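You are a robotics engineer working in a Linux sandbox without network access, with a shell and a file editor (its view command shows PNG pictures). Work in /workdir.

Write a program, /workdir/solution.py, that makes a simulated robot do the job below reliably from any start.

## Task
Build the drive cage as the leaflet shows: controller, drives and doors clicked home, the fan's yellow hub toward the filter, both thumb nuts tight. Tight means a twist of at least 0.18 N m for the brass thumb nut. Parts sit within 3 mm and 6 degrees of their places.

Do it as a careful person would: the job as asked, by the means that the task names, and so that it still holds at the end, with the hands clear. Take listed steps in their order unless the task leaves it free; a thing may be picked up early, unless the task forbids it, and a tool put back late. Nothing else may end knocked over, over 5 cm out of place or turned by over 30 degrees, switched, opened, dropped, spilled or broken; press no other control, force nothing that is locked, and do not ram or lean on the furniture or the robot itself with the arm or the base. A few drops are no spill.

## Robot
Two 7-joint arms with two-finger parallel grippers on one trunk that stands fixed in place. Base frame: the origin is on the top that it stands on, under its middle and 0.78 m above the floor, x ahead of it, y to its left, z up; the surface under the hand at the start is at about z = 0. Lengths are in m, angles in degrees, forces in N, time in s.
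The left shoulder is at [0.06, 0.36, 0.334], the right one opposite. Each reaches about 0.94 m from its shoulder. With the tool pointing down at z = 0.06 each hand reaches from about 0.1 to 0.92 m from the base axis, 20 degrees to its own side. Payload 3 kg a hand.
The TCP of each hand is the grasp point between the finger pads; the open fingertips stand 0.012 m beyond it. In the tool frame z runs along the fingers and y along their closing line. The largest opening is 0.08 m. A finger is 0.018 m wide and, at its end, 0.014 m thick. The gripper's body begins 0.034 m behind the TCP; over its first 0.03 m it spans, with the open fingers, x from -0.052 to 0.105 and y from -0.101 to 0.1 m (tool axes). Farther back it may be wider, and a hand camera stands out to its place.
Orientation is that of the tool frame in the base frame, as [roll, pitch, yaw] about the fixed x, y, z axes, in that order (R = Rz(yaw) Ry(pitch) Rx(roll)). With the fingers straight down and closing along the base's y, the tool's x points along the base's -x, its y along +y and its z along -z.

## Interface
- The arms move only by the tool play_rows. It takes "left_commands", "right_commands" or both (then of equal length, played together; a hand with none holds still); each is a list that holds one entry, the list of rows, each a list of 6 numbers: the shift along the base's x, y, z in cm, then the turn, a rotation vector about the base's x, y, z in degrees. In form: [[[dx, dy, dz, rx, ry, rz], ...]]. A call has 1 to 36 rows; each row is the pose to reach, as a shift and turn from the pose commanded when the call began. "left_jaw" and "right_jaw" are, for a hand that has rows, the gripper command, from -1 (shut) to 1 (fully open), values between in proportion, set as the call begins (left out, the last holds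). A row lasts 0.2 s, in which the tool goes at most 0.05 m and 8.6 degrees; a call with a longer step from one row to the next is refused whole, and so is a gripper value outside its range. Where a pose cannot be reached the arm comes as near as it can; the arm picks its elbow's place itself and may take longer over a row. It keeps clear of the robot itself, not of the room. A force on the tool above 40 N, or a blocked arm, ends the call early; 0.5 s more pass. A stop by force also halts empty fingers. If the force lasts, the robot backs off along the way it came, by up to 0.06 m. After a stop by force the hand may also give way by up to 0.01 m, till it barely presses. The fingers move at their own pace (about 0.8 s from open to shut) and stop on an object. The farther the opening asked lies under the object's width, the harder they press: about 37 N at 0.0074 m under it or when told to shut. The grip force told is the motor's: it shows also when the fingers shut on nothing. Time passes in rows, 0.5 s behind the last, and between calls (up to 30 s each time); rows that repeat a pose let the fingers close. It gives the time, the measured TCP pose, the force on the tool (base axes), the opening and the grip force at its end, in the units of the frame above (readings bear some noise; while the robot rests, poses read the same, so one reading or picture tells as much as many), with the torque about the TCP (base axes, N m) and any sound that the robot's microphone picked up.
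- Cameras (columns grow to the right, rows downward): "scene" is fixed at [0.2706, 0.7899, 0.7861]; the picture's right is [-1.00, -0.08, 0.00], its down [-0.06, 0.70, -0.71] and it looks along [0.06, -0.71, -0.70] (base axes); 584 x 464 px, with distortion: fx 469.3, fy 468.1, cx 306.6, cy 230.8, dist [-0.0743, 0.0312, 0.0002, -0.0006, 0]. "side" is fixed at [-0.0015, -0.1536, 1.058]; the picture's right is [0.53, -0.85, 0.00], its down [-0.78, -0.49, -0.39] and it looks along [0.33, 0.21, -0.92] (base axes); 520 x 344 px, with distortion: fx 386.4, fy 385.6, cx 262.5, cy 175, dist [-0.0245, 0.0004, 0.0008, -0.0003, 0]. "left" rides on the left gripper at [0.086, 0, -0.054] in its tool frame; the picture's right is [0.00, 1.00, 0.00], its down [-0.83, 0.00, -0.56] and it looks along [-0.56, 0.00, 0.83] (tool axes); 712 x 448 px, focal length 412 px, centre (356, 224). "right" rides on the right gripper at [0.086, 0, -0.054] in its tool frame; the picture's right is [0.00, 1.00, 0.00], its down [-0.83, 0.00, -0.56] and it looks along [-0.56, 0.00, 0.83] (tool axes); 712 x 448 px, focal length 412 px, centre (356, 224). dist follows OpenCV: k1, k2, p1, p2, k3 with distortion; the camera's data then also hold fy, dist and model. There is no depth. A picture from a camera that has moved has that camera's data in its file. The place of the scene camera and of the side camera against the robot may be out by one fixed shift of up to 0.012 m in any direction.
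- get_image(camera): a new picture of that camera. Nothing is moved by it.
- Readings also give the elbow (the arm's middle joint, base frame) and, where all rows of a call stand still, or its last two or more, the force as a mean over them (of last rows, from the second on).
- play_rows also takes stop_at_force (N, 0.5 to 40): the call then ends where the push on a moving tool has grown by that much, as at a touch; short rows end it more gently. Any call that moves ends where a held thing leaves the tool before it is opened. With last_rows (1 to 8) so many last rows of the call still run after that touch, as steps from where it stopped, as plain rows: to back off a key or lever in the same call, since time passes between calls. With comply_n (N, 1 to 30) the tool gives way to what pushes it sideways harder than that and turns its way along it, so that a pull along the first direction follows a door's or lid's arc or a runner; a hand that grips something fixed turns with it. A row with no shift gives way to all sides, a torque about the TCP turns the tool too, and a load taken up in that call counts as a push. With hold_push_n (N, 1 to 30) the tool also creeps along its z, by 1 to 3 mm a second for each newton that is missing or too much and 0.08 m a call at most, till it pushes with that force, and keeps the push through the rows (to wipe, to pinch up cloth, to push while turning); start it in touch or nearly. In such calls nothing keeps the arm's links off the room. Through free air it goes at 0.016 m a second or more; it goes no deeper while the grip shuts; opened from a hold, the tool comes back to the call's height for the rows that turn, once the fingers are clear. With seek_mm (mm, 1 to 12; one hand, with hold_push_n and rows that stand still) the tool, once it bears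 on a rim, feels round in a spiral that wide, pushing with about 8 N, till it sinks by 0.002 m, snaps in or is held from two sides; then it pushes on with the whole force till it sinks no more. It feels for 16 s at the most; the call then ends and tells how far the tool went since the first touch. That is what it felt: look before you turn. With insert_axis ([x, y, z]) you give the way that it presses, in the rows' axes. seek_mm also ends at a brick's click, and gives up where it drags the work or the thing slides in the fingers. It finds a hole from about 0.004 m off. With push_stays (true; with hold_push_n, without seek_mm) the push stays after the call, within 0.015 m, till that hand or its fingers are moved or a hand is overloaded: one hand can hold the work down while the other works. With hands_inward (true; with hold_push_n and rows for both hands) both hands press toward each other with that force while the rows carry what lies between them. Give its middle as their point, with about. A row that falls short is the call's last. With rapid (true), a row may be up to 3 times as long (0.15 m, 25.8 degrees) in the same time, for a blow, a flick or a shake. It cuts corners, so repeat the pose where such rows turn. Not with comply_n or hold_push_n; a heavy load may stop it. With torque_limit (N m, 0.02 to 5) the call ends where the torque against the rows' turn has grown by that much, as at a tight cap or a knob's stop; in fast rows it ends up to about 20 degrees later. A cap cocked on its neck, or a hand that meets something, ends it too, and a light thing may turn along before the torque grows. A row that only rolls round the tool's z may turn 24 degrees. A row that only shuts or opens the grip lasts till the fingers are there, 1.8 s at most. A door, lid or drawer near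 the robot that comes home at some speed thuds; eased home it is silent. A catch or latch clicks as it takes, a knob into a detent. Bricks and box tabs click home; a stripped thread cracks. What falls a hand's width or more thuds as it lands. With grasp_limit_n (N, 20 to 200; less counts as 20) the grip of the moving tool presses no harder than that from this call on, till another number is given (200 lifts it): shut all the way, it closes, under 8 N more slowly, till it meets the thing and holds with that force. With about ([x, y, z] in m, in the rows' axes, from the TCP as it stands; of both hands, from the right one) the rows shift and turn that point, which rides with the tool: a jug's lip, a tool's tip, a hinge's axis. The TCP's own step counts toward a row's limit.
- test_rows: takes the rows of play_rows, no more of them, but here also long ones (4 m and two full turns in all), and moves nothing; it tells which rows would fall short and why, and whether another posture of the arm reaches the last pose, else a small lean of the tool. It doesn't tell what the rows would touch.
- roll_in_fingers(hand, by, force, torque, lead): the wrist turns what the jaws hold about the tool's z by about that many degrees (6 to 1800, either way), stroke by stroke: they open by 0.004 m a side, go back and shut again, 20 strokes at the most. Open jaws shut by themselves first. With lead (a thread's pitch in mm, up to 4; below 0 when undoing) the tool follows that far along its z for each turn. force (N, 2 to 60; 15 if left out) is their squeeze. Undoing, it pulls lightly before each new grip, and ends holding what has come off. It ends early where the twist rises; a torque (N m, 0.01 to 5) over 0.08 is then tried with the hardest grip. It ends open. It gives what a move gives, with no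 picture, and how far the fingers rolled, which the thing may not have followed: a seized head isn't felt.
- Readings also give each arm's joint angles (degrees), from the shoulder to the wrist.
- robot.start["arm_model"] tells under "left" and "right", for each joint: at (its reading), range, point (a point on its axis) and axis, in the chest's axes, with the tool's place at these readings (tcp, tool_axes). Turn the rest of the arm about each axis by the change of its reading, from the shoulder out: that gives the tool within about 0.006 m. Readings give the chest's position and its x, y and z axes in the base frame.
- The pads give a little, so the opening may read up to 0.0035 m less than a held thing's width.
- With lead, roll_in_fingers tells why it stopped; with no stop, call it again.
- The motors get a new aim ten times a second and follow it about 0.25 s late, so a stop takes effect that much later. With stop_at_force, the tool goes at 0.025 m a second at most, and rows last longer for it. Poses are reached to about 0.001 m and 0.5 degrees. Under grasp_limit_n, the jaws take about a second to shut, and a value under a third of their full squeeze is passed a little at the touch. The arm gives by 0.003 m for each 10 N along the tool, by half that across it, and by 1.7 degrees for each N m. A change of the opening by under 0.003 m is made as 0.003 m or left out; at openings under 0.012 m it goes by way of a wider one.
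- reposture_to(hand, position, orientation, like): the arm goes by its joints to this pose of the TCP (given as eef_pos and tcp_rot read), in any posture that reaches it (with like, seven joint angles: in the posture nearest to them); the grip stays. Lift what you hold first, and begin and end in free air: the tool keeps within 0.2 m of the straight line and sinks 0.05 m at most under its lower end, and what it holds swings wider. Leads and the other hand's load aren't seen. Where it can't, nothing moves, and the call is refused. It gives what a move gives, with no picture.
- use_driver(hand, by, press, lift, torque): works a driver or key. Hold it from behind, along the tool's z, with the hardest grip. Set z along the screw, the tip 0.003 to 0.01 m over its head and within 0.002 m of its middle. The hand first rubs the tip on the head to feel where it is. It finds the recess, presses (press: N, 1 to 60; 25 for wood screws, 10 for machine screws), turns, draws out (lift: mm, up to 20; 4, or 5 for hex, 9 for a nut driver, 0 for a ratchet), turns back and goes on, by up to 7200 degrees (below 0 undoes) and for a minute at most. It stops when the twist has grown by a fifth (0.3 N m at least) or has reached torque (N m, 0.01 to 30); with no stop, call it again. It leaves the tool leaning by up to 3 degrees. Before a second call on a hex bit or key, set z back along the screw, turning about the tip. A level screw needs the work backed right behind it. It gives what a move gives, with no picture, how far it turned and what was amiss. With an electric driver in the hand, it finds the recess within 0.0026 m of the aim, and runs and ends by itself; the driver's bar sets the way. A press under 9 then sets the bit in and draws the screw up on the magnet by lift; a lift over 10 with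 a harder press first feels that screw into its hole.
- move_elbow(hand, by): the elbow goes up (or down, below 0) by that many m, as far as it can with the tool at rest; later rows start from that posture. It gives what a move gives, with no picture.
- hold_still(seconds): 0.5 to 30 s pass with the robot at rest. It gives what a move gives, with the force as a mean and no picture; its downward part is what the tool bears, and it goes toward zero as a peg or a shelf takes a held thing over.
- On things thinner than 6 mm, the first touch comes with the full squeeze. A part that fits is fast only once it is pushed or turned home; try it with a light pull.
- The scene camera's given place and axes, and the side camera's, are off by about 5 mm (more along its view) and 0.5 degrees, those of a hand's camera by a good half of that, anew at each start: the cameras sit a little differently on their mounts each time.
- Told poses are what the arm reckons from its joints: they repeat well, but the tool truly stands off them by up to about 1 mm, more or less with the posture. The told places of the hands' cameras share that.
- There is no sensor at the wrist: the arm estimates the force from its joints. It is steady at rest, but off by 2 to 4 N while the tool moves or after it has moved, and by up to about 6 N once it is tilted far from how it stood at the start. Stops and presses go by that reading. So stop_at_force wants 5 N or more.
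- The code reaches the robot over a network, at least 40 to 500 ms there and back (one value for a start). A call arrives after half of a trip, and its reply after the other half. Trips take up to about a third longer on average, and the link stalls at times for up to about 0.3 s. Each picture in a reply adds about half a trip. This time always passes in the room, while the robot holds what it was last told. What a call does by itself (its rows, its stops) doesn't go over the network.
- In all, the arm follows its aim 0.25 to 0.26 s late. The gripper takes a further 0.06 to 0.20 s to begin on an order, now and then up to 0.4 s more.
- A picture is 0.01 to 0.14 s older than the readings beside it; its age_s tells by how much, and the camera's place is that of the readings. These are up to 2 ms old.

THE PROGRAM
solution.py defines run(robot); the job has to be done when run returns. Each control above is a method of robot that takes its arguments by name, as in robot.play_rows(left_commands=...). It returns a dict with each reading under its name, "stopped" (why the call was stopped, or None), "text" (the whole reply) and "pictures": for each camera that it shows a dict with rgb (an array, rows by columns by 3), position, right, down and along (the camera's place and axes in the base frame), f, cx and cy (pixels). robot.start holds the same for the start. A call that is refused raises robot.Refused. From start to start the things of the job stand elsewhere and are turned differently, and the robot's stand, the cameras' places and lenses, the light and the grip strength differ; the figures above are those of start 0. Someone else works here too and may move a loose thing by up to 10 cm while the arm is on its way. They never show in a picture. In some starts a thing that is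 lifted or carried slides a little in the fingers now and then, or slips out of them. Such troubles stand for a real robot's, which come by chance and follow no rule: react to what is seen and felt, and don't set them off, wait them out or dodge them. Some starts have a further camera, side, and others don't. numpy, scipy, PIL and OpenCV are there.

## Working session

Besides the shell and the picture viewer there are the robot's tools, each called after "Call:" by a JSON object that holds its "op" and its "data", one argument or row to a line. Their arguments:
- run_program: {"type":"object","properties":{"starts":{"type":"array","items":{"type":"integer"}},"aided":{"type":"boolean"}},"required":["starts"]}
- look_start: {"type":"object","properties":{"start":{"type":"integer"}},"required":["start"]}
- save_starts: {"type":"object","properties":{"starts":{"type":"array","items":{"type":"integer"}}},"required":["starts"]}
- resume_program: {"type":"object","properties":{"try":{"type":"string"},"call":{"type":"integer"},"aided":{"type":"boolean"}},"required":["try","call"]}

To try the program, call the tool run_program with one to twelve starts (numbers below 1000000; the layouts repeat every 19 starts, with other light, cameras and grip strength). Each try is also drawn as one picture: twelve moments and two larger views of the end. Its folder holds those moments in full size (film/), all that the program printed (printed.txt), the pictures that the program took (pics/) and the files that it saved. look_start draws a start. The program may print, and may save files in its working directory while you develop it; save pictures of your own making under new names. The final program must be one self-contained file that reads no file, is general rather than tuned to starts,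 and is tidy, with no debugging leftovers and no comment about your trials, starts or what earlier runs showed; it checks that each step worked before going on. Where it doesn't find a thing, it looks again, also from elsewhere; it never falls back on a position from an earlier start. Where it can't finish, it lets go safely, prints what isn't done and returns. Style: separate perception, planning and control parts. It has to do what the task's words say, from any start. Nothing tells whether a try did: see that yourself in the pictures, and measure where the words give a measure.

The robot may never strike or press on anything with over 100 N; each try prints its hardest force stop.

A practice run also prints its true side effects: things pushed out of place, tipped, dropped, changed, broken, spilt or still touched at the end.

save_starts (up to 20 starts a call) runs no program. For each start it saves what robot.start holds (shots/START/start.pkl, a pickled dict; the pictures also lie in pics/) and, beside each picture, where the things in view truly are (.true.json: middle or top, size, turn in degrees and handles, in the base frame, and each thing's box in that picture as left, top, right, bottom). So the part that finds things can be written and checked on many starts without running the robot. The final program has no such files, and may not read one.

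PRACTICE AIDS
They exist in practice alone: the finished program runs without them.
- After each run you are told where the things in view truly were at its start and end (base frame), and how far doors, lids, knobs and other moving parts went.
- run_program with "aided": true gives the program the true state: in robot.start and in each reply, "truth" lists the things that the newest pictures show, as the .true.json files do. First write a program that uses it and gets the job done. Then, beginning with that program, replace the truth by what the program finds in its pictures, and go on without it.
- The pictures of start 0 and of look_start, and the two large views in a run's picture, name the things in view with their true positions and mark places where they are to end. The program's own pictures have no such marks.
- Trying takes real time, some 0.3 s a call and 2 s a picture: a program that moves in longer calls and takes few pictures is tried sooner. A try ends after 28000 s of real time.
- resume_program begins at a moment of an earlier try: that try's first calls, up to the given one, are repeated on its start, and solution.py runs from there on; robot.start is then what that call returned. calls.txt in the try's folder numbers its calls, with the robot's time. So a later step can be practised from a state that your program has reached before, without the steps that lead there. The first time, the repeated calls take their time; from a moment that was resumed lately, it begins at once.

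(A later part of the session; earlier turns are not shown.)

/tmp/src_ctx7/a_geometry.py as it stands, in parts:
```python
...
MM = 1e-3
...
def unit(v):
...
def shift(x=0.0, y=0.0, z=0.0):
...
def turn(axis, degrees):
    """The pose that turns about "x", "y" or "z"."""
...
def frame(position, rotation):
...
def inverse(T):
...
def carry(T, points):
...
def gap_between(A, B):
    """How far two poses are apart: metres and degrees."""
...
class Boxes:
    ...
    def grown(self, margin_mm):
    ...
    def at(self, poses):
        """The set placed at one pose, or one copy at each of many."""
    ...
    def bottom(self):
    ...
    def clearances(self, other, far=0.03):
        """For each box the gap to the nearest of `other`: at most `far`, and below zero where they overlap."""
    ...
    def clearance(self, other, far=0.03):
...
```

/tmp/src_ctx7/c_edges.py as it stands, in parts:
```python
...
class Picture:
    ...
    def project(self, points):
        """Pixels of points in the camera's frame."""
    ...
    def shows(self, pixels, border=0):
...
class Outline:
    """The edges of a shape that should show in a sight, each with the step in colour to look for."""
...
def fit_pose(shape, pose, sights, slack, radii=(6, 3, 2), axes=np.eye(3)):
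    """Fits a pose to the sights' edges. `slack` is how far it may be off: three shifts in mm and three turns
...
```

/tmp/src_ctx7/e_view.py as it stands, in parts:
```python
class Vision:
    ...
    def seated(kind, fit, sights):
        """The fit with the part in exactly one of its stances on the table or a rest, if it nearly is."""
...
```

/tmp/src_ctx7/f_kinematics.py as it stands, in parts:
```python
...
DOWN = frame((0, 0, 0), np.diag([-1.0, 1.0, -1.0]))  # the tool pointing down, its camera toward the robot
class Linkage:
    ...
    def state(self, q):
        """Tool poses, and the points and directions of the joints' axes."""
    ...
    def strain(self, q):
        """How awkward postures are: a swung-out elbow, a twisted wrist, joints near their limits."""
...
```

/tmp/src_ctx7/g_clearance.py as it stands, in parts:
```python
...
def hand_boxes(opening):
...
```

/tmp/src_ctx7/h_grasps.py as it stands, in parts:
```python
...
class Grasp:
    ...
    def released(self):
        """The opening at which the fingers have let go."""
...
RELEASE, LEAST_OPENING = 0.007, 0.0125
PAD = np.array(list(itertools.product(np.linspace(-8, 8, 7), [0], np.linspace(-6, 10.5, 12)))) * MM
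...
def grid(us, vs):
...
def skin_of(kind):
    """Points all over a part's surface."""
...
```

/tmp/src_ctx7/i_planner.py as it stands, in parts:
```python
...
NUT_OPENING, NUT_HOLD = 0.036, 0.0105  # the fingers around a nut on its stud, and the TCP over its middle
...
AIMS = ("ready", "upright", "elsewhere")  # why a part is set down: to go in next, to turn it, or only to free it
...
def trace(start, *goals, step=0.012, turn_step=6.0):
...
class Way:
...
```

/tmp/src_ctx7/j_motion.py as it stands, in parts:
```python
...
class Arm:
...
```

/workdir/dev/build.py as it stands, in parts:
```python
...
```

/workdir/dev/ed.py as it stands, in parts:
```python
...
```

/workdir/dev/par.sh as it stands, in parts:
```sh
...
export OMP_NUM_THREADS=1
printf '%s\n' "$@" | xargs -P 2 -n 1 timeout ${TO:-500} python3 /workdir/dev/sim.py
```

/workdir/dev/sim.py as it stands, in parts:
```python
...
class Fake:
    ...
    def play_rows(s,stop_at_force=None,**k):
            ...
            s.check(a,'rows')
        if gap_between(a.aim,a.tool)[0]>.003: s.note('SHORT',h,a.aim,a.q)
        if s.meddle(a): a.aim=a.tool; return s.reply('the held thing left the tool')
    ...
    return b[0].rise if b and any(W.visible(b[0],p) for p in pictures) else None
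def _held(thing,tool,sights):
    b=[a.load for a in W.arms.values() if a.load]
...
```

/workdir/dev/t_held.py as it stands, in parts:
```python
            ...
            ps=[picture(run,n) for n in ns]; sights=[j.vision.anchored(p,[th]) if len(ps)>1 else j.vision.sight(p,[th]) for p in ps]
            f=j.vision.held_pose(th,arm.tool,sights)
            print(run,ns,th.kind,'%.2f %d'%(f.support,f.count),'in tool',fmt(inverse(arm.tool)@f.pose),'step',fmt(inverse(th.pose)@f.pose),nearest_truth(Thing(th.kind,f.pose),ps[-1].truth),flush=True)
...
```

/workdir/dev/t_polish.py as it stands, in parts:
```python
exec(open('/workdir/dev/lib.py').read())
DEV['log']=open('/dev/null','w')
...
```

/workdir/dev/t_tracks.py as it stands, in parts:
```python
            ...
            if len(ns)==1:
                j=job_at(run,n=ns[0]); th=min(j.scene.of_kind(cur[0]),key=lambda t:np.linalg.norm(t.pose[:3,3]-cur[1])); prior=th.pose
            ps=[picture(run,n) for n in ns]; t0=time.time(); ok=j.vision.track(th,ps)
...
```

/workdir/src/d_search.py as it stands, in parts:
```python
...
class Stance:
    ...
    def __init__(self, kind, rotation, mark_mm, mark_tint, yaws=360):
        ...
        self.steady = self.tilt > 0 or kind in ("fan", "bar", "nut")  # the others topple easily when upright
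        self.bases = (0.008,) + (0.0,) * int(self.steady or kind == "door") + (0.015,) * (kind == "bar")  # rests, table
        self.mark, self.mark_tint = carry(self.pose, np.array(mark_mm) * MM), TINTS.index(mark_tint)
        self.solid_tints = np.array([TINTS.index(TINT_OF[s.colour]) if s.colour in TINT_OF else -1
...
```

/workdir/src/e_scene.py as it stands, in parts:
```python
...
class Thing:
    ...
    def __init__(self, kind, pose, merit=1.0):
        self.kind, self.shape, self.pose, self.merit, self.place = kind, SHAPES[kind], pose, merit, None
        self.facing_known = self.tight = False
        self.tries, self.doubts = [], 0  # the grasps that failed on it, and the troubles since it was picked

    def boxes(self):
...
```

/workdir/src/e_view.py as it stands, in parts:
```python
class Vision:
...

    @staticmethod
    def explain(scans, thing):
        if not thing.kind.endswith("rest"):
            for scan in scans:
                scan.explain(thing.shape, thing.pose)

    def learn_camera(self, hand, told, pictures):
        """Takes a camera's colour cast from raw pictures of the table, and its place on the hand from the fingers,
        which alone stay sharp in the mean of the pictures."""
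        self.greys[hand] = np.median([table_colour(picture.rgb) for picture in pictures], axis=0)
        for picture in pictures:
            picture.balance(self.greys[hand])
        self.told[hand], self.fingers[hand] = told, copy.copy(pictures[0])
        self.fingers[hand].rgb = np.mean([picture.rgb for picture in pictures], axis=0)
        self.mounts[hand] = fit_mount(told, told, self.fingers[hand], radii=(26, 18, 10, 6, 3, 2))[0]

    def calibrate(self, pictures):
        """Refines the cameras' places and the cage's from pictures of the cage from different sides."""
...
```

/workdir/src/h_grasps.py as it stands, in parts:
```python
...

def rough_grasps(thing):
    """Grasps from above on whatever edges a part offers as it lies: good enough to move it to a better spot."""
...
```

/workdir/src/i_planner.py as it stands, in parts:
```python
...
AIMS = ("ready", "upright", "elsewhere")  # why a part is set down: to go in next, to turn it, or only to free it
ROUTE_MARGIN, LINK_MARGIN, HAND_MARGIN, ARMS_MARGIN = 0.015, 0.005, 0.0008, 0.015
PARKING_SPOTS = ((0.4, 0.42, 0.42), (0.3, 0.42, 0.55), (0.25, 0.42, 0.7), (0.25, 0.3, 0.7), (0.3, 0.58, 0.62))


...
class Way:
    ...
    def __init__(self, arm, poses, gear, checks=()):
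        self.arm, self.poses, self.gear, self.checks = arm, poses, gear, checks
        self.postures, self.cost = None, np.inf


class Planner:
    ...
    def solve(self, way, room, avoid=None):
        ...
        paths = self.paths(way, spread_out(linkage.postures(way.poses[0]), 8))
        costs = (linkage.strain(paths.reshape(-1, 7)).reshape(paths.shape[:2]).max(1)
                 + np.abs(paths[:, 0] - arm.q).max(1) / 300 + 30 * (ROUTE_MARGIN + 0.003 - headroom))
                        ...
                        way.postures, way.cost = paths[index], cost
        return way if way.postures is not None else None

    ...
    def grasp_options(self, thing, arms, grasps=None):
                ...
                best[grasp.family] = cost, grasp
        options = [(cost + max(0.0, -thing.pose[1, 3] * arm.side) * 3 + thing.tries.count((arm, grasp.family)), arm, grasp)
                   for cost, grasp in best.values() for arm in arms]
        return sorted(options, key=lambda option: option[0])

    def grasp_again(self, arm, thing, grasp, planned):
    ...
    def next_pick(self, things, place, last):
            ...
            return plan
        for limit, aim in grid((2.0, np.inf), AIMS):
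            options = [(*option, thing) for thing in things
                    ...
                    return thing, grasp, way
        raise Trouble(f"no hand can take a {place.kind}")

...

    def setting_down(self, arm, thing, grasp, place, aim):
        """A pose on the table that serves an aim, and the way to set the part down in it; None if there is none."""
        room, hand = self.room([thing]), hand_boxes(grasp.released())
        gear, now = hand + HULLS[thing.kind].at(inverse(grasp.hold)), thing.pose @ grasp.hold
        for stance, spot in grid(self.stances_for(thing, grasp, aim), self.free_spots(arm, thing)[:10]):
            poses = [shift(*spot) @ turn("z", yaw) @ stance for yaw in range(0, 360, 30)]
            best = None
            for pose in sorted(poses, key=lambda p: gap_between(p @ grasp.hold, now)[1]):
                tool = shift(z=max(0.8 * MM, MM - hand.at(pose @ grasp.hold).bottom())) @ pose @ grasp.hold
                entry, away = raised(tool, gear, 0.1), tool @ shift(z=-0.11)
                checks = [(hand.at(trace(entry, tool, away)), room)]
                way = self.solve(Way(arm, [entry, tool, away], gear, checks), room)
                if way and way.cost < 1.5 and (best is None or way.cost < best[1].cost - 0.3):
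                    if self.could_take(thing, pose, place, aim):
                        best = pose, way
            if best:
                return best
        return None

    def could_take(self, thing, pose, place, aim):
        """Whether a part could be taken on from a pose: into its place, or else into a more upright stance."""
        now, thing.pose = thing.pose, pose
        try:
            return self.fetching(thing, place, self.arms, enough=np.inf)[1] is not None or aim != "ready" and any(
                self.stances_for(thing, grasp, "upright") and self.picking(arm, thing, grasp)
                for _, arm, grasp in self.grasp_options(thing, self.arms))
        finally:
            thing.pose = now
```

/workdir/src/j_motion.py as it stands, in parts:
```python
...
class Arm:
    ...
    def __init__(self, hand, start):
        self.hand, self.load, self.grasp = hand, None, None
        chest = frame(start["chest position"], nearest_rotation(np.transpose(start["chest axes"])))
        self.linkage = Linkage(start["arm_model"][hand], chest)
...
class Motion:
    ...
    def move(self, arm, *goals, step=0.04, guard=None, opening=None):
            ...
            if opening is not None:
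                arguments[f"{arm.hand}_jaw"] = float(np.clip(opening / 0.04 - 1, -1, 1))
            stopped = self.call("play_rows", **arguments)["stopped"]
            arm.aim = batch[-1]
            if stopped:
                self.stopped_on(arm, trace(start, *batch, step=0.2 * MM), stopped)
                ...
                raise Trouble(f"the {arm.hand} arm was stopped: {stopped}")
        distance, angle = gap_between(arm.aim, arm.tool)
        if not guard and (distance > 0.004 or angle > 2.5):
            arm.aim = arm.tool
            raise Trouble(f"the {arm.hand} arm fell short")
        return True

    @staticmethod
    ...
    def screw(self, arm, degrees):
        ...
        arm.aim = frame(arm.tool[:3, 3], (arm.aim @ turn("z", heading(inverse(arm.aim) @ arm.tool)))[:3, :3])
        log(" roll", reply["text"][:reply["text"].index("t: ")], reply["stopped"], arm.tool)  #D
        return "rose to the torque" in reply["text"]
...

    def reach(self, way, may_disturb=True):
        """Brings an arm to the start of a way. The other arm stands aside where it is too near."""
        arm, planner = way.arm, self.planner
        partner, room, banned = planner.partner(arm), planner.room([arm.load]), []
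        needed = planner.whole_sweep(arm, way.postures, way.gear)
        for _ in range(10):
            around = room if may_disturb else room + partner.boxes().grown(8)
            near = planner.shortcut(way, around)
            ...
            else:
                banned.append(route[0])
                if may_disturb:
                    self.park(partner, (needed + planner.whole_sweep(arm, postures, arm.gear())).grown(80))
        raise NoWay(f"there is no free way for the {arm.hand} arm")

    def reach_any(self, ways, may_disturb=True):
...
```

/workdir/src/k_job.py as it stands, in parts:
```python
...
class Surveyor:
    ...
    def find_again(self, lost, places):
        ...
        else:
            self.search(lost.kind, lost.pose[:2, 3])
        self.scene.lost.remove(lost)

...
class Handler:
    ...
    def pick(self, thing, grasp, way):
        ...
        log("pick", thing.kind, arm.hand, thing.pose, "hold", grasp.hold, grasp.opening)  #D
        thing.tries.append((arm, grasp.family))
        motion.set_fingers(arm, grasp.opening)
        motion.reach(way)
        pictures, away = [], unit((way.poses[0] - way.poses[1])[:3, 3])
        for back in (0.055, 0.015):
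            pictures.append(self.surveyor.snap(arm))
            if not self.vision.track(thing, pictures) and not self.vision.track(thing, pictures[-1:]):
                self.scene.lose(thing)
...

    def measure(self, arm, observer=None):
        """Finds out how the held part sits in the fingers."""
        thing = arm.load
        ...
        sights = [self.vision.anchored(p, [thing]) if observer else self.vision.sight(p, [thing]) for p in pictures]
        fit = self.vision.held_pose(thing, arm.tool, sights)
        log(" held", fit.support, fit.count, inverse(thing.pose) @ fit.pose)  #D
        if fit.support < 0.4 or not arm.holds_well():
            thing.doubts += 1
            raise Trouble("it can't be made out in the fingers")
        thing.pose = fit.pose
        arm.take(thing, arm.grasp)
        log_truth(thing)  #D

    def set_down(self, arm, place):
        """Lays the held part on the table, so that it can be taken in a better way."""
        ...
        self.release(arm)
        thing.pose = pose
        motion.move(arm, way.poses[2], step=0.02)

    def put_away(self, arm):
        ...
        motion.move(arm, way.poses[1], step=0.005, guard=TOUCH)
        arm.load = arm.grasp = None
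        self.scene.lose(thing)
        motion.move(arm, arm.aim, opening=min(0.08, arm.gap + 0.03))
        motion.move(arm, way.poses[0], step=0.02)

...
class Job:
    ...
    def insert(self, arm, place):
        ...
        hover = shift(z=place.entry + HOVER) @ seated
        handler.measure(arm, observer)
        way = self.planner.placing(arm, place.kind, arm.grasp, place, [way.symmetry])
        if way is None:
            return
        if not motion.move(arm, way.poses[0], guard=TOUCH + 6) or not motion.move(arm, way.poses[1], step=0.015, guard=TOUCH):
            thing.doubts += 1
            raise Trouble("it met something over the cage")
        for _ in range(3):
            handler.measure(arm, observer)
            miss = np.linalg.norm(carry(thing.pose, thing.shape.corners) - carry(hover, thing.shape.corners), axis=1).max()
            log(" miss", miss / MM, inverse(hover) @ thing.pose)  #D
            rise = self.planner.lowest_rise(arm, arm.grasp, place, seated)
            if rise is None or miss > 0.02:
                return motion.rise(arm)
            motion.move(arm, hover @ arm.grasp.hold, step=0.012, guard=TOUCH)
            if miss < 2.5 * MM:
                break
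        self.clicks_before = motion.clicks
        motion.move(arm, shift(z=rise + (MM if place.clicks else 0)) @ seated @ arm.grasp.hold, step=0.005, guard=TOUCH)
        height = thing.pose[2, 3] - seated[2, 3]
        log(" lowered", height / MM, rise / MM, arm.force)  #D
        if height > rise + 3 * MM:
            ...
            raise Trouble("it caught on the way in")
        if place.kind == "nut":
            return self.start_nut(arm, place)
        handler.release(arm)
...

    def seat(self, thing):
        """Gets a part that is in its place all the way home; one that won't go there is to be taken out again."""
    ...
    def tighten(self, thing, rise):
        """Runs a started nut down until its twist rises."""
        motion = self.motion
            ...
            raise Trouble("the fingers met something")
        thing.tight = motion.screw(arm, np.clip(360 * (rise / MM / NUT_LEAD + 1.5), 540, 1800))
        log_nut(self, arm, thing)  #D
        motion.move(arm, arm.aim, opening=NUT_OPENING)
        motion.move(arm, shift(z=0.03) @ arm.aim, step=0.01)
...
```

```bash
cd /workdir; cat > /tmp/e.py <<'E'
import sys; sys.path.insert(0,'/workdir/dev')
from ed import *
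between('e_s','def settle(','def table_extent(','''def settle(kind, pose, sights, radii):
    """The best fit of a loose part near a pose. One that has it exactly in a stance is preferred."""
    def exact(near):
        return max((fit_pose(SHAPES[kind], start, sights, (5, 5, 0.1, 0.2, 0.2, 5), radii)
                    for start in stances_near(kind, near)), key=lambda fit: fit.support, default=None)

    best, allowance = exact(pose), 0.1 if kind in ("door", "nut") else 0.2
    if best and best.support > 0.8:
        return best
    free = refine(kind, pose, sights, radii)
    best = max(filter(None, (best, exact(free.pose))), key=lambda fit: fit.support, default=None)
    return best if best and best.support > free.support - allowance else free


''')
E
python3 /tmp/e.py; export OMP_NUM_THREADS=1; (python3 dev/t_polish.py 027_start0 027_start5 028_start1 028_start2 > /tmp/o1 & python3 dev/t_polish.py 028_start3 028_start4 028_start6 028_start8 027_start7 026_start17  > /tmp/o2; wait); cat /tmp/o1 /tmp/o2
python3 - <<'E'
import sys; sys.path.insert(0,'/workdir/dev')
from ed import *
sub('/workdir/dev/t_tracks.py','; prior=th.pose','; th.pose=next(stances_near(th.kind,th.pose),th.pose)')
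E
(python3 dev/t_tracks.py 027_start0 027_start5 028_start1 028_start2 > /tmp/o1 & python3 dev/t_tracks.py 028_start3 028_start4 028_start6 028_start8 027_start7 > /tmp/o2; wait); cat /tmp/o1 /tmp/o2 | grep -v -E "^(bar|door|nut)"
```

```text
027_start0 
027_start5 drive 0.58 [-1 -2  0] 0/0; fan 0.25 [11 -4  0] 0/0
028_start1 filter 0.51 [-1 -1  0] 0/0; drive 0.56 [-2 -3  0] 1/0; drive 0.77 [-1 -2  0] 0/0; drive 0.55 [-2 -2  0] 0/0
028_start2 bar 0.92 [ 1 -2  0] 0/0; door 0.81 [ 0 -2  0] 90/90
028_start3 
028_start4 
028_start6 
028_start8 nut 0.68 [ 0  0 -1] 22/41
027_start7 
026_start17 door 0.74 [ 0 -1 -1] 90/86; drive 0.51 [-1  1  0] 0/0; drive 0.45 [ 0 -1  0] 0/0
027_start0 [64] fan True 0.63 [-2.1  0.2  0. ] tilt 0/0
027_start0 [76] filter True 0.81 [-2.3  1.4  3.2] tilt 1/0
027_start0 [76, 77] filter True 0.67 [ 0.5  0.9 -2.5] tilt 2/0
027_start5 [82] fan True 0.86 [ 3.  -1.2  4.8] tilt 0/0
027_start5 [102] filter True 0.82 [-6.7 -0.5 10.1] tilt 1/0
027_start5 [102, 103] filter True 0.75 [-4.6 -0.7  6.6] tilt 1/0
028_start1 [79] filter True 0.99 [-2.3 -0.3  0. ] tilt 0/0
028_start1 [79, 80] filter True 0.72 [-2.3  0.3 -0. ] tilt 0/0
028_start2 [66] fan True 0.92 [-2.2 -0.6 -2.3] tilt 1/0
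028_start2 [82, 83] door False 0.40 [ 44.5 -74.6  -0. ] tilt 90/90
028_start2 [166, 167] nut True 0.71 [ 0.4 -3.2  1. ] tilt 2/0
controller 10 median [0.88 1.1  0.01 0.94 0.03] p10 support 0.82
drive 33 median [0.81 0.7  0.02 0.07 0.05] p10 support 0.61
fan 8 median [0.74 1.5  0.02 0.13 0.05] p10 support 0.67
filter 10 median [0.78 1.66 0.02 0.06 0.07] p10 support 0.63
028_start3 [36, 37] drive True 0.85 [-2.2 -0.8 -1.1] tilt 1/0
028_start3 [54, 55] drive True 0.54 [-0.  -0.5  0.1] tilt 0/0
028_start3 [71] filter True 0.69 [2.7 1.9 0. ] tilt 0/0
028_start3 [71, 72] filter True 0.63 [ 2.9  1.9 -0. ] tilt 0/0
028_start3 [149] door False 0.47 [ 3.7 -8.5 -1.1] tilt 35/0
028_start4 [18, 19] controller True 0.77 [-0.1 -2.   0. ] tilt 0/1
028_start4 [68] fan True 0.82 [-4.7  0.7 -0. ] tilt 0/0
028_start4 [117] door True 0.78 [-0.2  0.2 -1.3] tilt 115/90
028_start6 [143, 144] nut False 0.45 [58.5 29.7 -0.5] tilt 0/0
028_start8 [29, 30] drive True 0.49 [-0.1 -0.6  0. ] tilt 0/0
028_start8 [80] filter True 0.49 [-0.5  1.5  0. ] tilt 0/0
028_start8 [80, 81] filter True 0.53 [-0.8  1.5 -0. ] tilt 0/0
027_start7 [26] drive True 0.51 [-0.4 -0.8  0. ] tilt 0/0
027_start7 [39, 40] drive True 0.53 [-0.5  0.2  0.1] tilt 0/0
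027_start7 [76] filter True 0.59 [3.  1.1 0. ] tilt 0/0
027_start7 [76, 77] filter False 0.45 [3.  1.1 0. ] tilt 0/0
controller 10 median [0.77 1.1  0.   0.95 0.07] p10 support 0.70
drive 45 median [0.76 0.6  0.02 0.1  0.09] p10 support 0.58
fan 13 median [0.72 0.81 0.01 0.06 0.08] p10 support 0.62
filter 11 median [0.69 1.14 0.01 0.12 0.39] p10 support 0.53
```

```bash
cd /workdir; cat > /tmp/a.py <<'E'
exec(open('/workdir/dev/lib.py').read())
ims=[]
for run,ns,kind in (('028_start1',[79,80],'filter'),('028_start3',[71,72],'filter'),('027_start7',[76,77],'filter'),('027_start5',[102,103],'filter'),('028_start4',[68,69],'fan')):
    j=job_at(run,n=ns[0]); th=j.scene.of_kind(kind)[0]; print('prior',fmt(th.pose)); th.pose=next(stances_near(kind,th.pose),th.pose); ps=[picture(run,n) for n in ns]
    j.vision.track(th,ps); t=[t for t in ps[-1].truth if t['name']==TRUE_NAMES[kind]][0]; print(run,fmt(th.pose),t['centre'],t['size'],t['yaw'],'local err',((th.pose[:3,3]-t['centre'])@th.pose[:3,:3]*1e3).round(1))
    for p in ps:
        o=Outline(th.shape,th.pose,j.vision.sight(p,[th])); o.search(th.pose,2)
        im=show([o],[th.pose],s=2,pad=22); cv2.putText(im,run[4:]+' %d'%p.n,(4,14),0,.45,(0,255,255)); ims.append(im)
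    _R.clear()
sheet(ims)
E
OMP_NUM_THREADS=1 python3 /tmp/a.py | cut -c1-160
```

```text
prior <336.5 573.3 71.7|0.1 0.0 -106.3>
[0 0] track filter 0.72 147 <-0.4 -1.8 -0.0|-0.0 0.0 -1.1>
028_start1 <334.7 574.2 72.0|-0.0 0.0 -107.3> [0.337, 0.574, 0.072] [0.005, 0.07, 0.128] -106.0 local err [ 0.5 -2.3 -0. ]
prior <350.2 294.1 71.6|0.1 0.3 -54.7>
[0 1] track filter 0.63 163 <-0.2 3.3 -0.0|0.0 0.0 0.1>
028_start3 <352.9 295.9 72.0|0.0 0.0 -54.6> [0.35, 0.294, 0.072] [0.005, 0.07, 0.128] -55.0 local err [ 0.2  3.5 -0. ]
prior <212.6 382.4 70.7|-1.6 -0.3 -62.1>
[0 2] track filter 0.37 106 <0.9 2.6 0.0|-0.1 0.1 -0.8>
027_start7 <214.0 383.5 72.0|0.0 0.0 -62.1> [0.214, 0.383, 0.072] [0.005, 0.07, 0.128] -63.0 local err [-0.4  0.2  0. ]
prior <467.9 308.6 63.8|0.1 1.3 89.9>
[0 3] track filter 0.77 117 <-0.8 2.3 -1.7|0.1 0.8 0.2>
027_start5 <465.7 309.3 70.3|0.1 0.8 90.1> [0.47, 0.31, 0.064] [0.005, 0.07, 0.128] 90.0 local err [-0.8  4.3  6.3]
prior <279.9 -351.1 43.3|-0.1 3.6 -89.3>
[0 3] track fan 0.73 242 <0.1 -0.5 0.0|0.2 0.0 0.0>
028_start4 <279.4 -353.2 43.0|0.2 0.0 -89.3> [0.28, -0.354, 0.043] [0.015, 0.07, 0.07] -89.0 local err [-0.8 -0.6  0. ]
```

View /workdir/v/a.png

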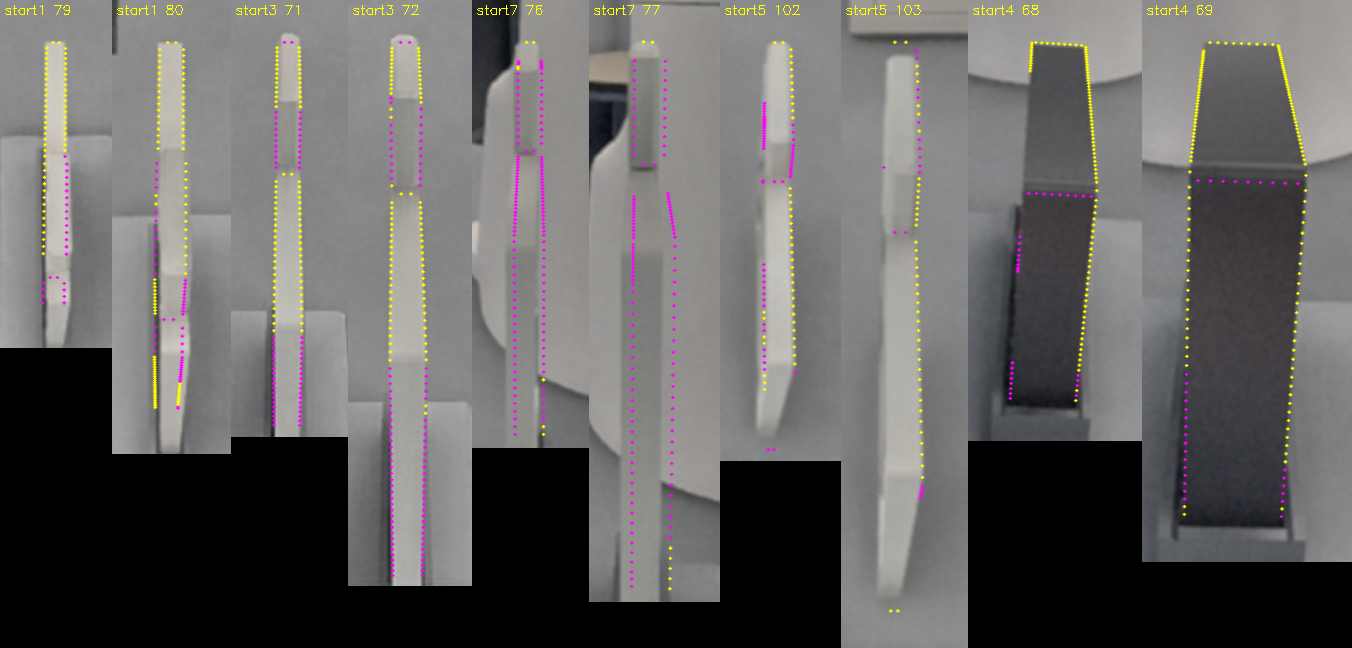

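```bash
cd /workdir; cat > /tmp/e.py <<'E'
import sys; sys.path.insert(0,'/workdir/dev')
from ed import *
sub('d_','''        self.bases = (0.008,) + (0.0,) * int(self.steady or kind == "door") + (0.015,) * (kind == "bar")  # rests, table
''','''        self.bases = (0.0, 0.008, 0.015)[:2 + (kind == "bar")]  # the table, a rest's plate, the saddles on it
''')
sub('e_s','''        self.facing_known = self.tight = False
        self.tries, self.doubts = [], 0  # the grasps that failed on it, and the troubles since it was picked
''','''        self.facing_known = self.tight = self.set_down = self.hard_to_see = False
        self.tries, self.doubts = [], 0  # the grasps that failed on it, and the troubles since it was picked
''')
# held pose
between('e_v','    @staticmethod\n    def held_pose',None,'''    @staticmethod
    def held_pose(thing, tool, sights, anew):
        """The fit of a held part. With `anew` it may have slid between the pads, or turned far about them."""
        axes = tool[:3, :3]
        fit = fit_pose(thing.shape, thing.pose, sights, (1, 0.5, 1, 0.5, 1.2, 0.5), (4, 2, 2), axes)
        pivot = tool @ shift(*np.clip(pinched(thing.kind, inverse(tool) @ thing.pose), -0.008, 0.008))
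        guesses = [(0, 0, 0, 10), (0, 0, -4, 6), (0, 0, 4, 6), *itertools.product((0, -8, 8), (0, 8, 16), (0, -12, 12), [20]),
                   *[(0, dz, side * angle, 16) for angle in range(24, 91, 13) for side in (-1, 1) for dz in (0, 4)]]
        for rank, (dx, dz, angle, radius) in enumerate(guesses if anew else []):
            if fit.support > (0.9 if rank < 3 else 0.7):
                break
            guess = pivot @ shift(dx * MM, 0, dz * MM) @ turn("y", angle) @ inverse(pivot) @ thing.pose
            other = fit_pose(thing.shape, guess, sights, (5, 0.7, 5, 0.8, 8, 0.8), (radius, radius // 2, 3, 2), axes)
            if other.support > fit.support + 0.04 and other.count > 0.5 * fit.count:
                fit = other
        return fit
''')
sub('h_','''def rough_grasps(thing):''','''def pinched(kind, pose):
    """The middle of what lies between the pads, for a part's pose in the tool frame."""
    skin = carry(pose, skin_of(kind))
    between = skin[np.all((skin[:, ::2] >= PAD.min(0)[::2]) & (skin[:, ::2] <= PAD.max(0)[::2]), 1)]
    return (between.min(0) + between.max(0)) / 2 if len(between) else np.zeros(3)


def rough_grasps(thing):''')
# planner
sub('i_','''        self.postures, self.cost = None, np.inf
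''','''        self.postures, self.cost, self.effort = None, np.inf, np.inf  # the effort leaves out the journey to it
''')
between('i_','        costs = (linkage.strain(paths.reshape','        return way if way.postures','''        journeys = np.abs(paths[:, 0] - arm.q).max(1) / 300
        costs = (linkage.strain(paths.reshape(-1, 7)).reshape(paths.shape[:2]).max(1) + journeys
                 + 30 * (ROUTE_MARGIN + 0.003 - headroom))
        for batch in np.split(np.argsort(costs), [2, 12]):
            batch = batch[costs[batch] < min(way.cost, 4.0)]
            gaps = arm.body.gaps(paths[batch], room, ROUTE_MARGIN + 0.003)
            for index, gap in zip(batch, gaps):
                cost = costs[index] + 30 * (ROUTE_MARGIN + 0.003 - gap[0])
                if gap.min() > LINK_MARGIN and gap[0] > 0.007 and cost < way.cost:
                    wrist = arm.body.boxes(paths[index], slice(3, None))
                    cost += 40 * (BODY_MARGIN - wrist.clearance(self.partner(arm).body.base + MAST, BODY_MARGIN))
                    cost += 0.0 if avoid else self.hindrance(way, paths[index], room)
                    if cost < way.cost:
                        way.postures, way.cost, way.effort = paths[index], cost, cost - journeys[index]
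''')
sub('i_','''ROUTE_MARGIN, LINK_MARGIN, HAND_MARGIN, ARMS_MARGIN = 0.015, 0.005, 0.0008, 0.015
''','''ROUTE_MARGIN, LINK_MARGIN, HAND_MARGIN, ARMS_MARGIN = 0.015, 0.005, 0.0008, 0.015
BODY_MARGIN = 0.028  # the robot may stop a wrist that comes this near to its mast or to the other arm's base
''')
sub('i_','''        options = [(cost + max(0.0, -thing.pose[1, 3] * arm.side) * 3 + thing.tries.count((arm, grasp.family)), arm, grasp)
                   for cost, grasp in best.values() for arm in arms]
        return sorted(options, key=lambda option: option[0])
''','''        options = [(cost + max(0.0, -thing.pose[1, 3] * arm.side) * 3 + self.distrust(thing, arm, grasp), arm, grasp)
                   for cost, grasp in best.values() for arm in arms]
        return sorted(options, key=lambda option: option[0])

    @staticmethod
    def distrust(thing, arm, grasp):
        """What counts against a grasp from the failed tries of the same one, and of any from the same direction."""
        return sum(0.6 * (tried.family == grasp.family) + 0.6 * (tried.hold[:3, 2] @ grasp.hold[:3, 2] > 0.985)
                   for other, tried in thing.tries if other is arm)
''')
sub('k_','thing.tries.append((arm, grasp.family))','thing.tries.append((arm, grasp))')
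between('i_','        for limit, aim in grid((2.0, np.inf), AIMS):','        raise Trouble(f"no hand can take','''        for limit, aim in grid((1.6, np.inf), AIMS):
            options = [(*option, thing) for thing in things if not (thing.set_down and aim == "elsewhere" and limit < np.inf)
                       for option in self.grasp_options(thing, self.arms, rough_grasps(thing) if aim == "elsewhere" else None)]
            for _, thing, grasp, way in self.easiest_first(options, aim):
                if way.effort < limit and self.setting_down(way.arm, thing, grasp, place, aim):
                    return thing, grasp, way
''')
between('i_','    def setting_down(',None,'''    def setting_down(self, arm, thing, grasp, place, aim):
        """A pose on the table that serves an aim, and the way to set the part down in it; None if there is none."""
        room, hand = self.room([thing]), hand_boxes(grasp.released())
        gear, now = hand + HULLS[thing.kind].at(inverse(grasp.hold)), thing.pose @ grasp.hold
        best, tolerated = (np.inf, None), 2.2
        for stance, spot in grid(self.stances_for(thing, grasp, aim), self.free_spots(arm, thing)[:10]):
            poses = [shift(*spot) @ turn("z", yaw) @ stance for yaw in range(0, 360, 30)]
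            for pose in sorted(poses, key=lambda p: gap_between(p @ grasp.hold, now)[1]):
                tool = shift(z=max(0.8 * MM, MM - hand.at(pose @ grasp.hold).bottom())) @ pose @ grasp.hold
                entry, away = raised(tool, gear, 0.1), tool @ shift(z=-0.11)
                checks = [(hand.at(trace(entry, tool, away)), room)]
                way = self.solve(Way(arm, [entry, tool, away], gear, checks), room)
                if way and way.effort < 1.3 and way.cost + 0.9 < best[0]:
                    cost = way.cost + self.effort_from(thing, pose, place, aim)
                    best = (cost, (pose, way)) if cost < best[0] else best
            if best[0] < tolerated:
                break
            tolerated += 0.4 * (best[1] is not None)
        return best[1]

    def effort_from(self, thing, pose, place, aim):
        """How hard it is to pick a part up from a pose: for its place, or else to turn it more upright."""
        now, thing.pose = thing.pose, pose
        try:
            plan = self.fetching(thing, place, self.arms, enough=3.0)[1]
            if plan or aim == "ready":
                return plan[2].effort if plan else np.inf
            options = [(*option, thing) for option in self.grasp_options(thing, self.arms)]
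            return next((0.5 + way.effort for *_, way in self.easiest_first(options, "upright")), np.inf)
        finally:
            thing.pose = now
''')
sub('k_','''        thing.pose = pose
        motion.move(arm, way.poses[2], step=0.02)''','''        thing.pose, thing.set_down = pose, True
        motion.move(arm, way.poses[2], step=0.02)''')
# motion
sub('j_','''        self.hand, self.load, self.grasp = hand, None, None
''','''        self.hand, self.load, self.grasp, self.opening = hand, None, None, 0.08
''')
sub('j_','''                arguments[f"{arm.hand}_jaw"] = float(np.clip(opening / 0.04 - 1, -1, 1))
            stopped = self.call("play_rows", **arguments)["stopped"]
            arm.aim = batch[-1]
''','''                arguments[f"{arm.hand}_jaw"], arm.opening = float(np.clip(opening / 0.04 - 1, -1, 1)), opening
            reply = self.call("play_rows", **arguments)
            stopped, arm.aim = reply["stopped"], batch[-1]
''')
sub('j_','''        distance, angle = gap_between(arm.aim, arm.tool)
        if not guard and (distance > 0.004 or angle > 2.5):
            arm.aim = arm.tool
            raise Trouble(f"the {arm.hand} arm fell short")
        return True
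''','''            distance, angle = gap_between(arm.aim, arm.tool)
            if "out of reach" in reply["text"] and (distance > 0.002 or angle > 1.5):
                arm.aim = arm.tool
                raise Trouble(f"the {arm.hand} arm fell short")
        return True
''')
sub('j_','''    def reach(self, way, may_disturb=True):''','''    def swing_partly(self, arm, posture):
        """Goes as much of the way to a posture as the robot agrees to. Returns False if that is none."""
        return any(self.swing(arm, q, arm.linkage.state(q)[0][0])
                   for q in (arm.q + share * (posture - arm.q) for share in (0.5, 0.25)) if np.abs(q - arm.q).max() > 6)

    def reach(self, way, may_disturb=True):''')
sub('j_','''        partner, room, banned = planner.partner(arm), planner.room([arm.load]), []
        needed = planner.whole_sweep(arm, way.postures, way.gear)
        for _ in range(10):
''','''        partner, room, banned, refused = planner.partner(arm), planner.room([arm.load]), [], False
        needed = planner.whole_sweep(arm, way.postures, way.gear)
        for _ in range(14):
''')
sub('j_','''            else:
                banned.append(route[0])
                if may_disturb:
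                    self.park(partner, (needed + planner.whole_sweep(arm, postures, arm.gear())).grown(80))
''','''            elif may_disturb and not refused:
                refused = True
                self.park(partner, (needed + planner.whole_sweep(arm, postures, arm.gear())).grown(80))
            elif not self.swing_partly(arm, route[0]):
                banned.append(route[0])
''')
sub('j_','''        log(" roll", reply''','''        arm.opening = arm.gap
        log(" roll", reply''')
# job
sub('k_','''            self.search(lost.kind, lost.pose[:2, 3])
        self.scene.lost.remove(lost)''','''            found = self.search(lost.kind, lost.pose[:2, 3])
            if gap_between(found.pose, lost.pose)[0] < 0.005:
                found.tries, found.set_down, found.hard_to_see = lost.tries, lost.set_down, True
        self.scene.lost.remove(lost)''')
sub('k_','''        pictures, away = [], unit((way.poses[0] - way.poses[1])[:3, 3])
''','''        pictures, away = [], unit((way.poses[0] - way.poses[1])[:3, 3])
        trusted, thing.hard_to_see = thing.hard_to_see, False
''')
sub('k_','if not self.vision.track(thing, pictures) and not self.vision.track(thing, pictures[-1:]):','if not (self.vision.track(thing, pictures) or self.vision.track(thing, pictures[-1:]) or trusted):')
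sub('k_','''    def measure(self, arm, observer=None):
        """Finds out how the held part sits in the fingers."""''','''    def measure(self, arm, observer=None, anew=True):
        """Finds out how the held part sits in the fingers; unless `anew`, that is nearly known. Returns how well the
        pictures bear it out."""''')
sub('k_','''        fit = self.vision.held_pose(thing, arm.tool, sights)
        log(" held", fit.support, fit.count, inverse(thing.pose) @ fit.pose)  #D
        if fit.support < 0.4 or not arm.holds_well():
''','''        fit = self.vision.held_pose(thing, arm.tool, sights, anew)
        log(" held", fit.support, fit.count, inverse(thing.pose) @ fit.pose)  #D
        if fit.support < 0.45 * anew or not arm.holds_well():
''')
sub('k_','''        arm.take(thing, arm.grasp)
        log_truth(thing)  #D
''','''        arm.take(thing, arm.grasp)
        log_truth(thing)  #D
        return fit.support
''')
sub('k_','''                arm.load = arm.grasp = None
            self.motion.rise(arm)''','''                arm.load = arm.grasp = None
            if not arm.load and arm.gap > arm.opening + 2 * MM:
                self.motion.move(arm, arm.aim, opening=arm.gap + RELEASE)
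            self.motion.rise(arm)''')
between('k_','        handler.measure(arm, observer)\n        way = self','        if place.kind == "nut":\n            return self.start_nut','''        handler.measure(arm, observer)
        way = self.planner.placing(arm, place.kind, arm.grasp, place, [way.symmetry])
        if way is None:
            return
        if not motion.move(arm, way.poses[0], guard=TOUCH + 6) or not motion.move(arm, way.poses[1], step=0.015, guard=TOUCH):
            thing.doubts += 1
            raise Trouble("it met something over the cage")
        for _ in range(3):
            if handler.measure(arm, observer, anew=False) < 0.5:
                handler.measure(arm, observer)
            miss = np.linalg.norm(carry(thing.pose, thing.shape.corners) - carry(hover, thing.shape.corners), axis=1).max()
            log(" miss", miss / MM, inverse(hover) @ thing.pose)  #D
            rise = self.planner.lowest_rise(arm, arm.grasp, place, seated)
            if rise is None or miss > 0.02:
                return motion.rise(arm)
            motion.move(arm, hover @ arm.grasp.hold, step=0.012, guard=TOUCH)
            if miss < 2.5 * MM:
                break
        self.clicks_before = motion.clicks
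        self.lower(arm, place, seated, rise)
''')
sub('k_','''    def seat(self, thing):''','''    def lower(self, arm, place, seated, rise):
        """Lowers the held part into its place, to a height over its seat. Once in its mouth it gets a firmer push."""
        for push in (TOUCH, PUSHES[0]):
            self.motion.move(arm, shift(z=rise + (MM if place.clicks else 0)) @ seated @ arm.grasp.hold, step=0.005, guard=push)
            height = arm.load.pose[2, 3] - seated[2, 3]
            log(" lowered", height / MM, rise / MM, arm.force)  #D
            if height < rise + 3 * MM:
                return
            if height > place.entry - 0.7 * MM:
                break
            self.motion.move(arm, shift(z=2 * MM) @ arm.aim)
        arm.load.doubts += 1
        raise Trouble("it caught on the way in")

    def seat(self, thing):''')
between('k_','        thing.tight = motion.screw(arm, np.clip','        motion.move(arm, arm.aim, opening=NUT_OPENING)','''        for _ in range(4):
            if motion.screw(arm, 900):
                thing.tight = motion.screw(arm, 90)
                if thing.tight:
                    break
        log_nut(self, arm, thing)  #D
''')
sub('k_','"""Runs a started nut down until its twist rises."""','"""Runs a started nut down until its twist rises, and makes sure that it rises again on a new grip."""')
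sub('/workdir/dev/sim.py','def _held(thing,tool,sights):','def _held(thing,tool,sights,anew):')
sub('/workdir/dev/sim.py',"if gap_between(a.aim,a.tool)[0]>.003: s.note('SHORT',h,a.aim,a.q)","if gap_between(a.aim,a.tool)[0]>.003: s.note('SHORT',h,a.aim,a.q); return s.reply(text='out of reach')")
sub('/workdir/dev/t_held.py','held_pose(th,','held_pose(th,') if False else None
E
python3 /tmp/e.py && grep -n "held_pose" dev/*.py && python3 dev/build.py && TO=560 dev/par.sh 0 3 4 8 9 13 1 14
```

```text
dev/sim.py:156:Vision.track,Vision.discover,Vision.rise_in_place,Vision.held_pose=_track,_discover,_rise,staticmethod(_held)
dev/t_held.py:14:            f=j.vision.held_pose(th,arm.tool,sights)
2626 lines
0:0 OK | cpu 31 robot 1040 calls 420 pics 134 picks 20 drops 0 {}
3:0 OK | cpu 49 robot 1068 calls 434 pics 135 picks 21 drops 0 {}
4:0 OK | cpu 54 robot 1126 calls 467 pics 140 picks 23 drops 0 {}
8:0 OK | cpu 48 robot 1052 calls 431 pics 136 picks 21 drops 0 {}
      COLLISION rows right load bar rest -1.90 <464.8 -255.5 24.6|180.0 0.0 154.9>
13:0 OK | cpu 34 robot 1023 calls 409 pics 131 picks 19 drops 0 {}
9:0 FAILED at 10: the door doesn't go into its place | cpu 56 robot 579 calls 334 pics 95 picks 15 drops 0 {'door: no hand can take a door': 10}
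14:0 OK | cpu 34 robot 1035 calls 419 pics 132 picks 20 drops 0 {}
1:0 OK | cpu 71 robot 1095 calls 450 pics 138 picks 22 drops 0 {}
```

```bash
cd /workdir; cat > /tmp/e.py <<'E'
import sys; sys.path.insert(0,'/workdir/dev')
from ed import *
between('k_','        for _ in range(4):\n            if motion.screw(arm, 900)','        log_nut(','''        for turns in np.diff(np.r_[np.arange(0, rise / MM / NUT_LEAD + 1.4, 2.5), rise / MM / NUT_LEAD + 1.5]):
            thing.tight = thing.tight or motion.screw(arm, 360 * turns) and motion.screw(arm, 90)
''')
sub('/workdir/dev/t_held.py','held_pose(th,arm.tool,sights)','held_pose(th,arm.tool,sights,True)')
E
python3 /tmp/e.py; cat > /tmp/a.py <<'E'
exec(open('/workdir/dev/lib.py').read())
start,state=pickle.load(open('/workdir/dev/states/9.pkl','rb')); j=Job(Still(start)); dev_restore(j,state,True); P=j.planner
for t in j.scene.things: print(t.kind,fmt(t.pose))
th=min(j.scene.of_kind('door'),key=lambda t:t.pose[0,3]); room=P.room([th]); rng=np.random.default_rng(0)
skin=carry(th.pose,skin_of('door')); N=60000
yaw=rng.uniform(0,360,N); lean=rng.uniform(-50,50,N); roll=rng.uniform(-35,35,N); pts=skin[rng.integers(len(skin),size=N)]
T=np.array([shift(*p[:2],.02)@turn('z',y)@turn('y',l)@turn('x',r)@DOWN for p,y,l,r in zip(pts,yaw,lean,roll)])
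ok=np.concatenate([hand_boxes(.03).at(T[i:i+2000]).clearances(room,.003).reshape(2000,-1).min(1)>.001 for i in range(0,N,2000)])
print(ok.sum()); good=[]
for i in np.flatnonzero(ok)[:500]:
    for a in j.arms:
        w=P.solve(Way(a,[raised(T[i],hand_boxes(.03)),T[i]],hand_boxes(.03),[(hand_boxes(.03).at(trace(raised(T[i],hand_boxes(.03)),T[i])),room)]),room)
        if w: good.append((w.effort,a.hand,round(yaw[i]),round(lean[i]),round(roll[i]),(carry(inverse(th.pose),pts[i])*1e3).round()))
print(len(good)); 
for g in sorted(good,key=lambda g:g[0])[:25]: print(g)
print(np.histogram(yaw[ok],np.arange(0,361,15))[0])
E
OMP_NUM_THREADS=1 python3 /tmp/a.py
```

```text
cage <240.0 79.7 -0.6|-0.0 -0.0 -90.0>
leaflet <554.6 76.6 0.1|-0.0 0.1 -93.2>
bar <360.0 -205.5 19.0|0.0 0.0 90.0>
door <134.3 -98.3 11.0|178.4 -90.0 0.0>
door <388.1 99.6 11.0|-130.9 -90.0 0.0>
door <433.4 -224.8 11.0|-95.4 -90.0 0.0>
door <131.2 -23.5 11.0|117.8 -90.0 0.0>
controller <354.5 372.0 63.0|0.0 0.0 -97.2>
filter <360.8 409.1 72.0|0.0 0.0 -98.2>
drive <339.0 250.3 58.0|0.0 0.0 -99.5>
drive <352.1 346.4 58.0|0.0 0.0 -98.8>
drive <347.3 316.3 58.0|0.0 0.0 -98.8>
drive <342.6 286.3 58.0|0.0 0.0 -98.5>
fan <231.3 -291.3 43.0|0.0 0.0 -87.0>
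nut <397.2 -28.2 6.5|0.0 0.0 -6.8>
nut <463.3 -174.8 6.5|0.0 0.0 -7.6>
drive rest <349.6 332.1 -1.2|0.0 0.0 -98.3>
fan rest <227.3 -213.3 -0.9|0.0 -0.1 -87.1>
bar rest <340.2 -205.0 -0.9|-0.0 -0.0 -90.0>
5
5
(np.float64(0.09325144809235064), 'left', 20, 3, 5, array([-4., -3., -1.]))
(np.float64(0.5502069066758418), 'left', 20, 1, 15, array([-4., -3.,  6.]))
(np.float64(1.079826708266444), 'left', 7, 14, 10, array([ 0., 31., -1.]))
(np.float64(1.6610762676439434), 'right', 20, 3, 5, array([-4., -3., -1.]))
(np.float64(2.826700139657422), 'right', 7, 14, 10, array([ 0., 31., -1.]))
[1 2 0 0 0 0 0 0 0 0 0 0 0 0 0 0 0 1 1 0 0 0 0 0]
```

```bash
cd /workdir; cat > /tmp/a.py <<'E'
exec(open('/workdir/dev/lib.py').read())
start,state=pickle.load(open('/workdir/dev/states/9.pkl','rb')); j=Job(Still(start)); dev_restore(j,state,True); P=j.planner
th=min(j.scene.of_kind('door'),key=lambda t:t.pose[0,3]); room=P.room([th])
G=rough_grasps(th); print(len(G))
res=[]
for g in G:
    T=th.pose@g.hold; h=hand_boxes(g.opening).at(T); c=h.clearances(room,.01)
    res.append((c.min(),g,T,c))
for c,g,T,cs in sorted(res,key=lambda r:-r[0])[:8]:
    h=hand_boxes(g.opening).at(T)
    print('%.1f'%(c*1e3),fmt(T),g.family,g.opening,'mast',(h.clearances(MAST,.01)*1e3).round()[:7],'cage',(h.clearances(j.scene.cage.boxes(),.01)*1e3).round()[:7])
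ims=[]
for n in range(1,17):
    p=picture('024_start9',n); s=j.vision.sight(p); l=carry(inverse(s.camera),np.array([.08,-.02,.04]))
    if p.shows(p.project(l),40):
        im=to8(p.rgb); pr=lambda X:(p.project(carry(inverse(s.camera),X)),carry(inverse(s.camera),X)[:,2]>.03)
        draw_boxes(im,MAST,pr); u=p.project(l); x,y=np.clip(u,[170,150],p.size-[170,150]).astype(int); ims.append(cv2.resize(upright(im[y-150:y+150,x-170:x+170]),None,fx=1.4,fy=1.4))
sheet(ims[:6])
E
OMP_NUM_THREADS=1 python3 /tmp/a.py
```

```text
4143
-0.8 <110.2 -29.2 29.0|-180.0 -20.0 -162.2> ('rough', 180, 20, -10) 0.025 mast [-1.  1. 10. 10. -0.  1. 10.] cage [10. 10. 10.  6. 10. 10. -1.]
-0.8 <110.2 -29.2 29.0|-180.0 -20.0 -162.2> ('rough', 180, 20, -10) 0.02 mast [-1.  1. 10. 10. -0.  1. 10.] cage [10. 10. 10.  6. 10. 10. -1.]
-1.2 <132.5 -26.0 25.0|-180.0 0.0 -162.2> ('rough', 180, 0, -10) 0.041 mast [ 8. -1. 10. 10.  3.  0. 10.] cage [10. 10. 10.  9. 10. 10. 10.]
-2.2 <141.9 -21.1 25.0|-180.0 0.0 -152.2> ('rough', 180, 0, 0) 0.037 mast [ 7. -2. 10. 10. 10.  9. 10.] cage [10. 10. 10.  0. 10. 10.  1.]
-2.2 <140.5 -18.5 14.0|-180.0 0.0 -152.2> ('rough', 180, 0, 0) 0.043 mast [ 7. -2. 10. 10.  4.  6. 10.] cage [10. 10. 10.  1. 10. 10.  1.]
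-2.2 <140.5 -18.5 14.0|-180.0 0.0 -152.2> ('rough', 180, 0, 0) 0.038 mast [ 7. -2. 10. 10.  4.  6. 10.] cage [10. 10. 10.  1. 10. 10.  1.]
-2.2 <140.5 -18.5 20.0|-180.0 0.0 -152.2> ('rough', 180, 0, 0) 0.043 mast [ 7. -2. 10. 10.  7.  6. 10.] cage [10. 10. 10.  1. 10. 10.  1.]
-2.2 <140.5 -18.5 20.0|-180.0 0.0 -152.2> ('rough', 180, 0, 0) 0.038 mast [ 7. -2. 10. 10.  7.  6. 10.] cage [10. 10. 10.  1. 10. 10.  1.]
```

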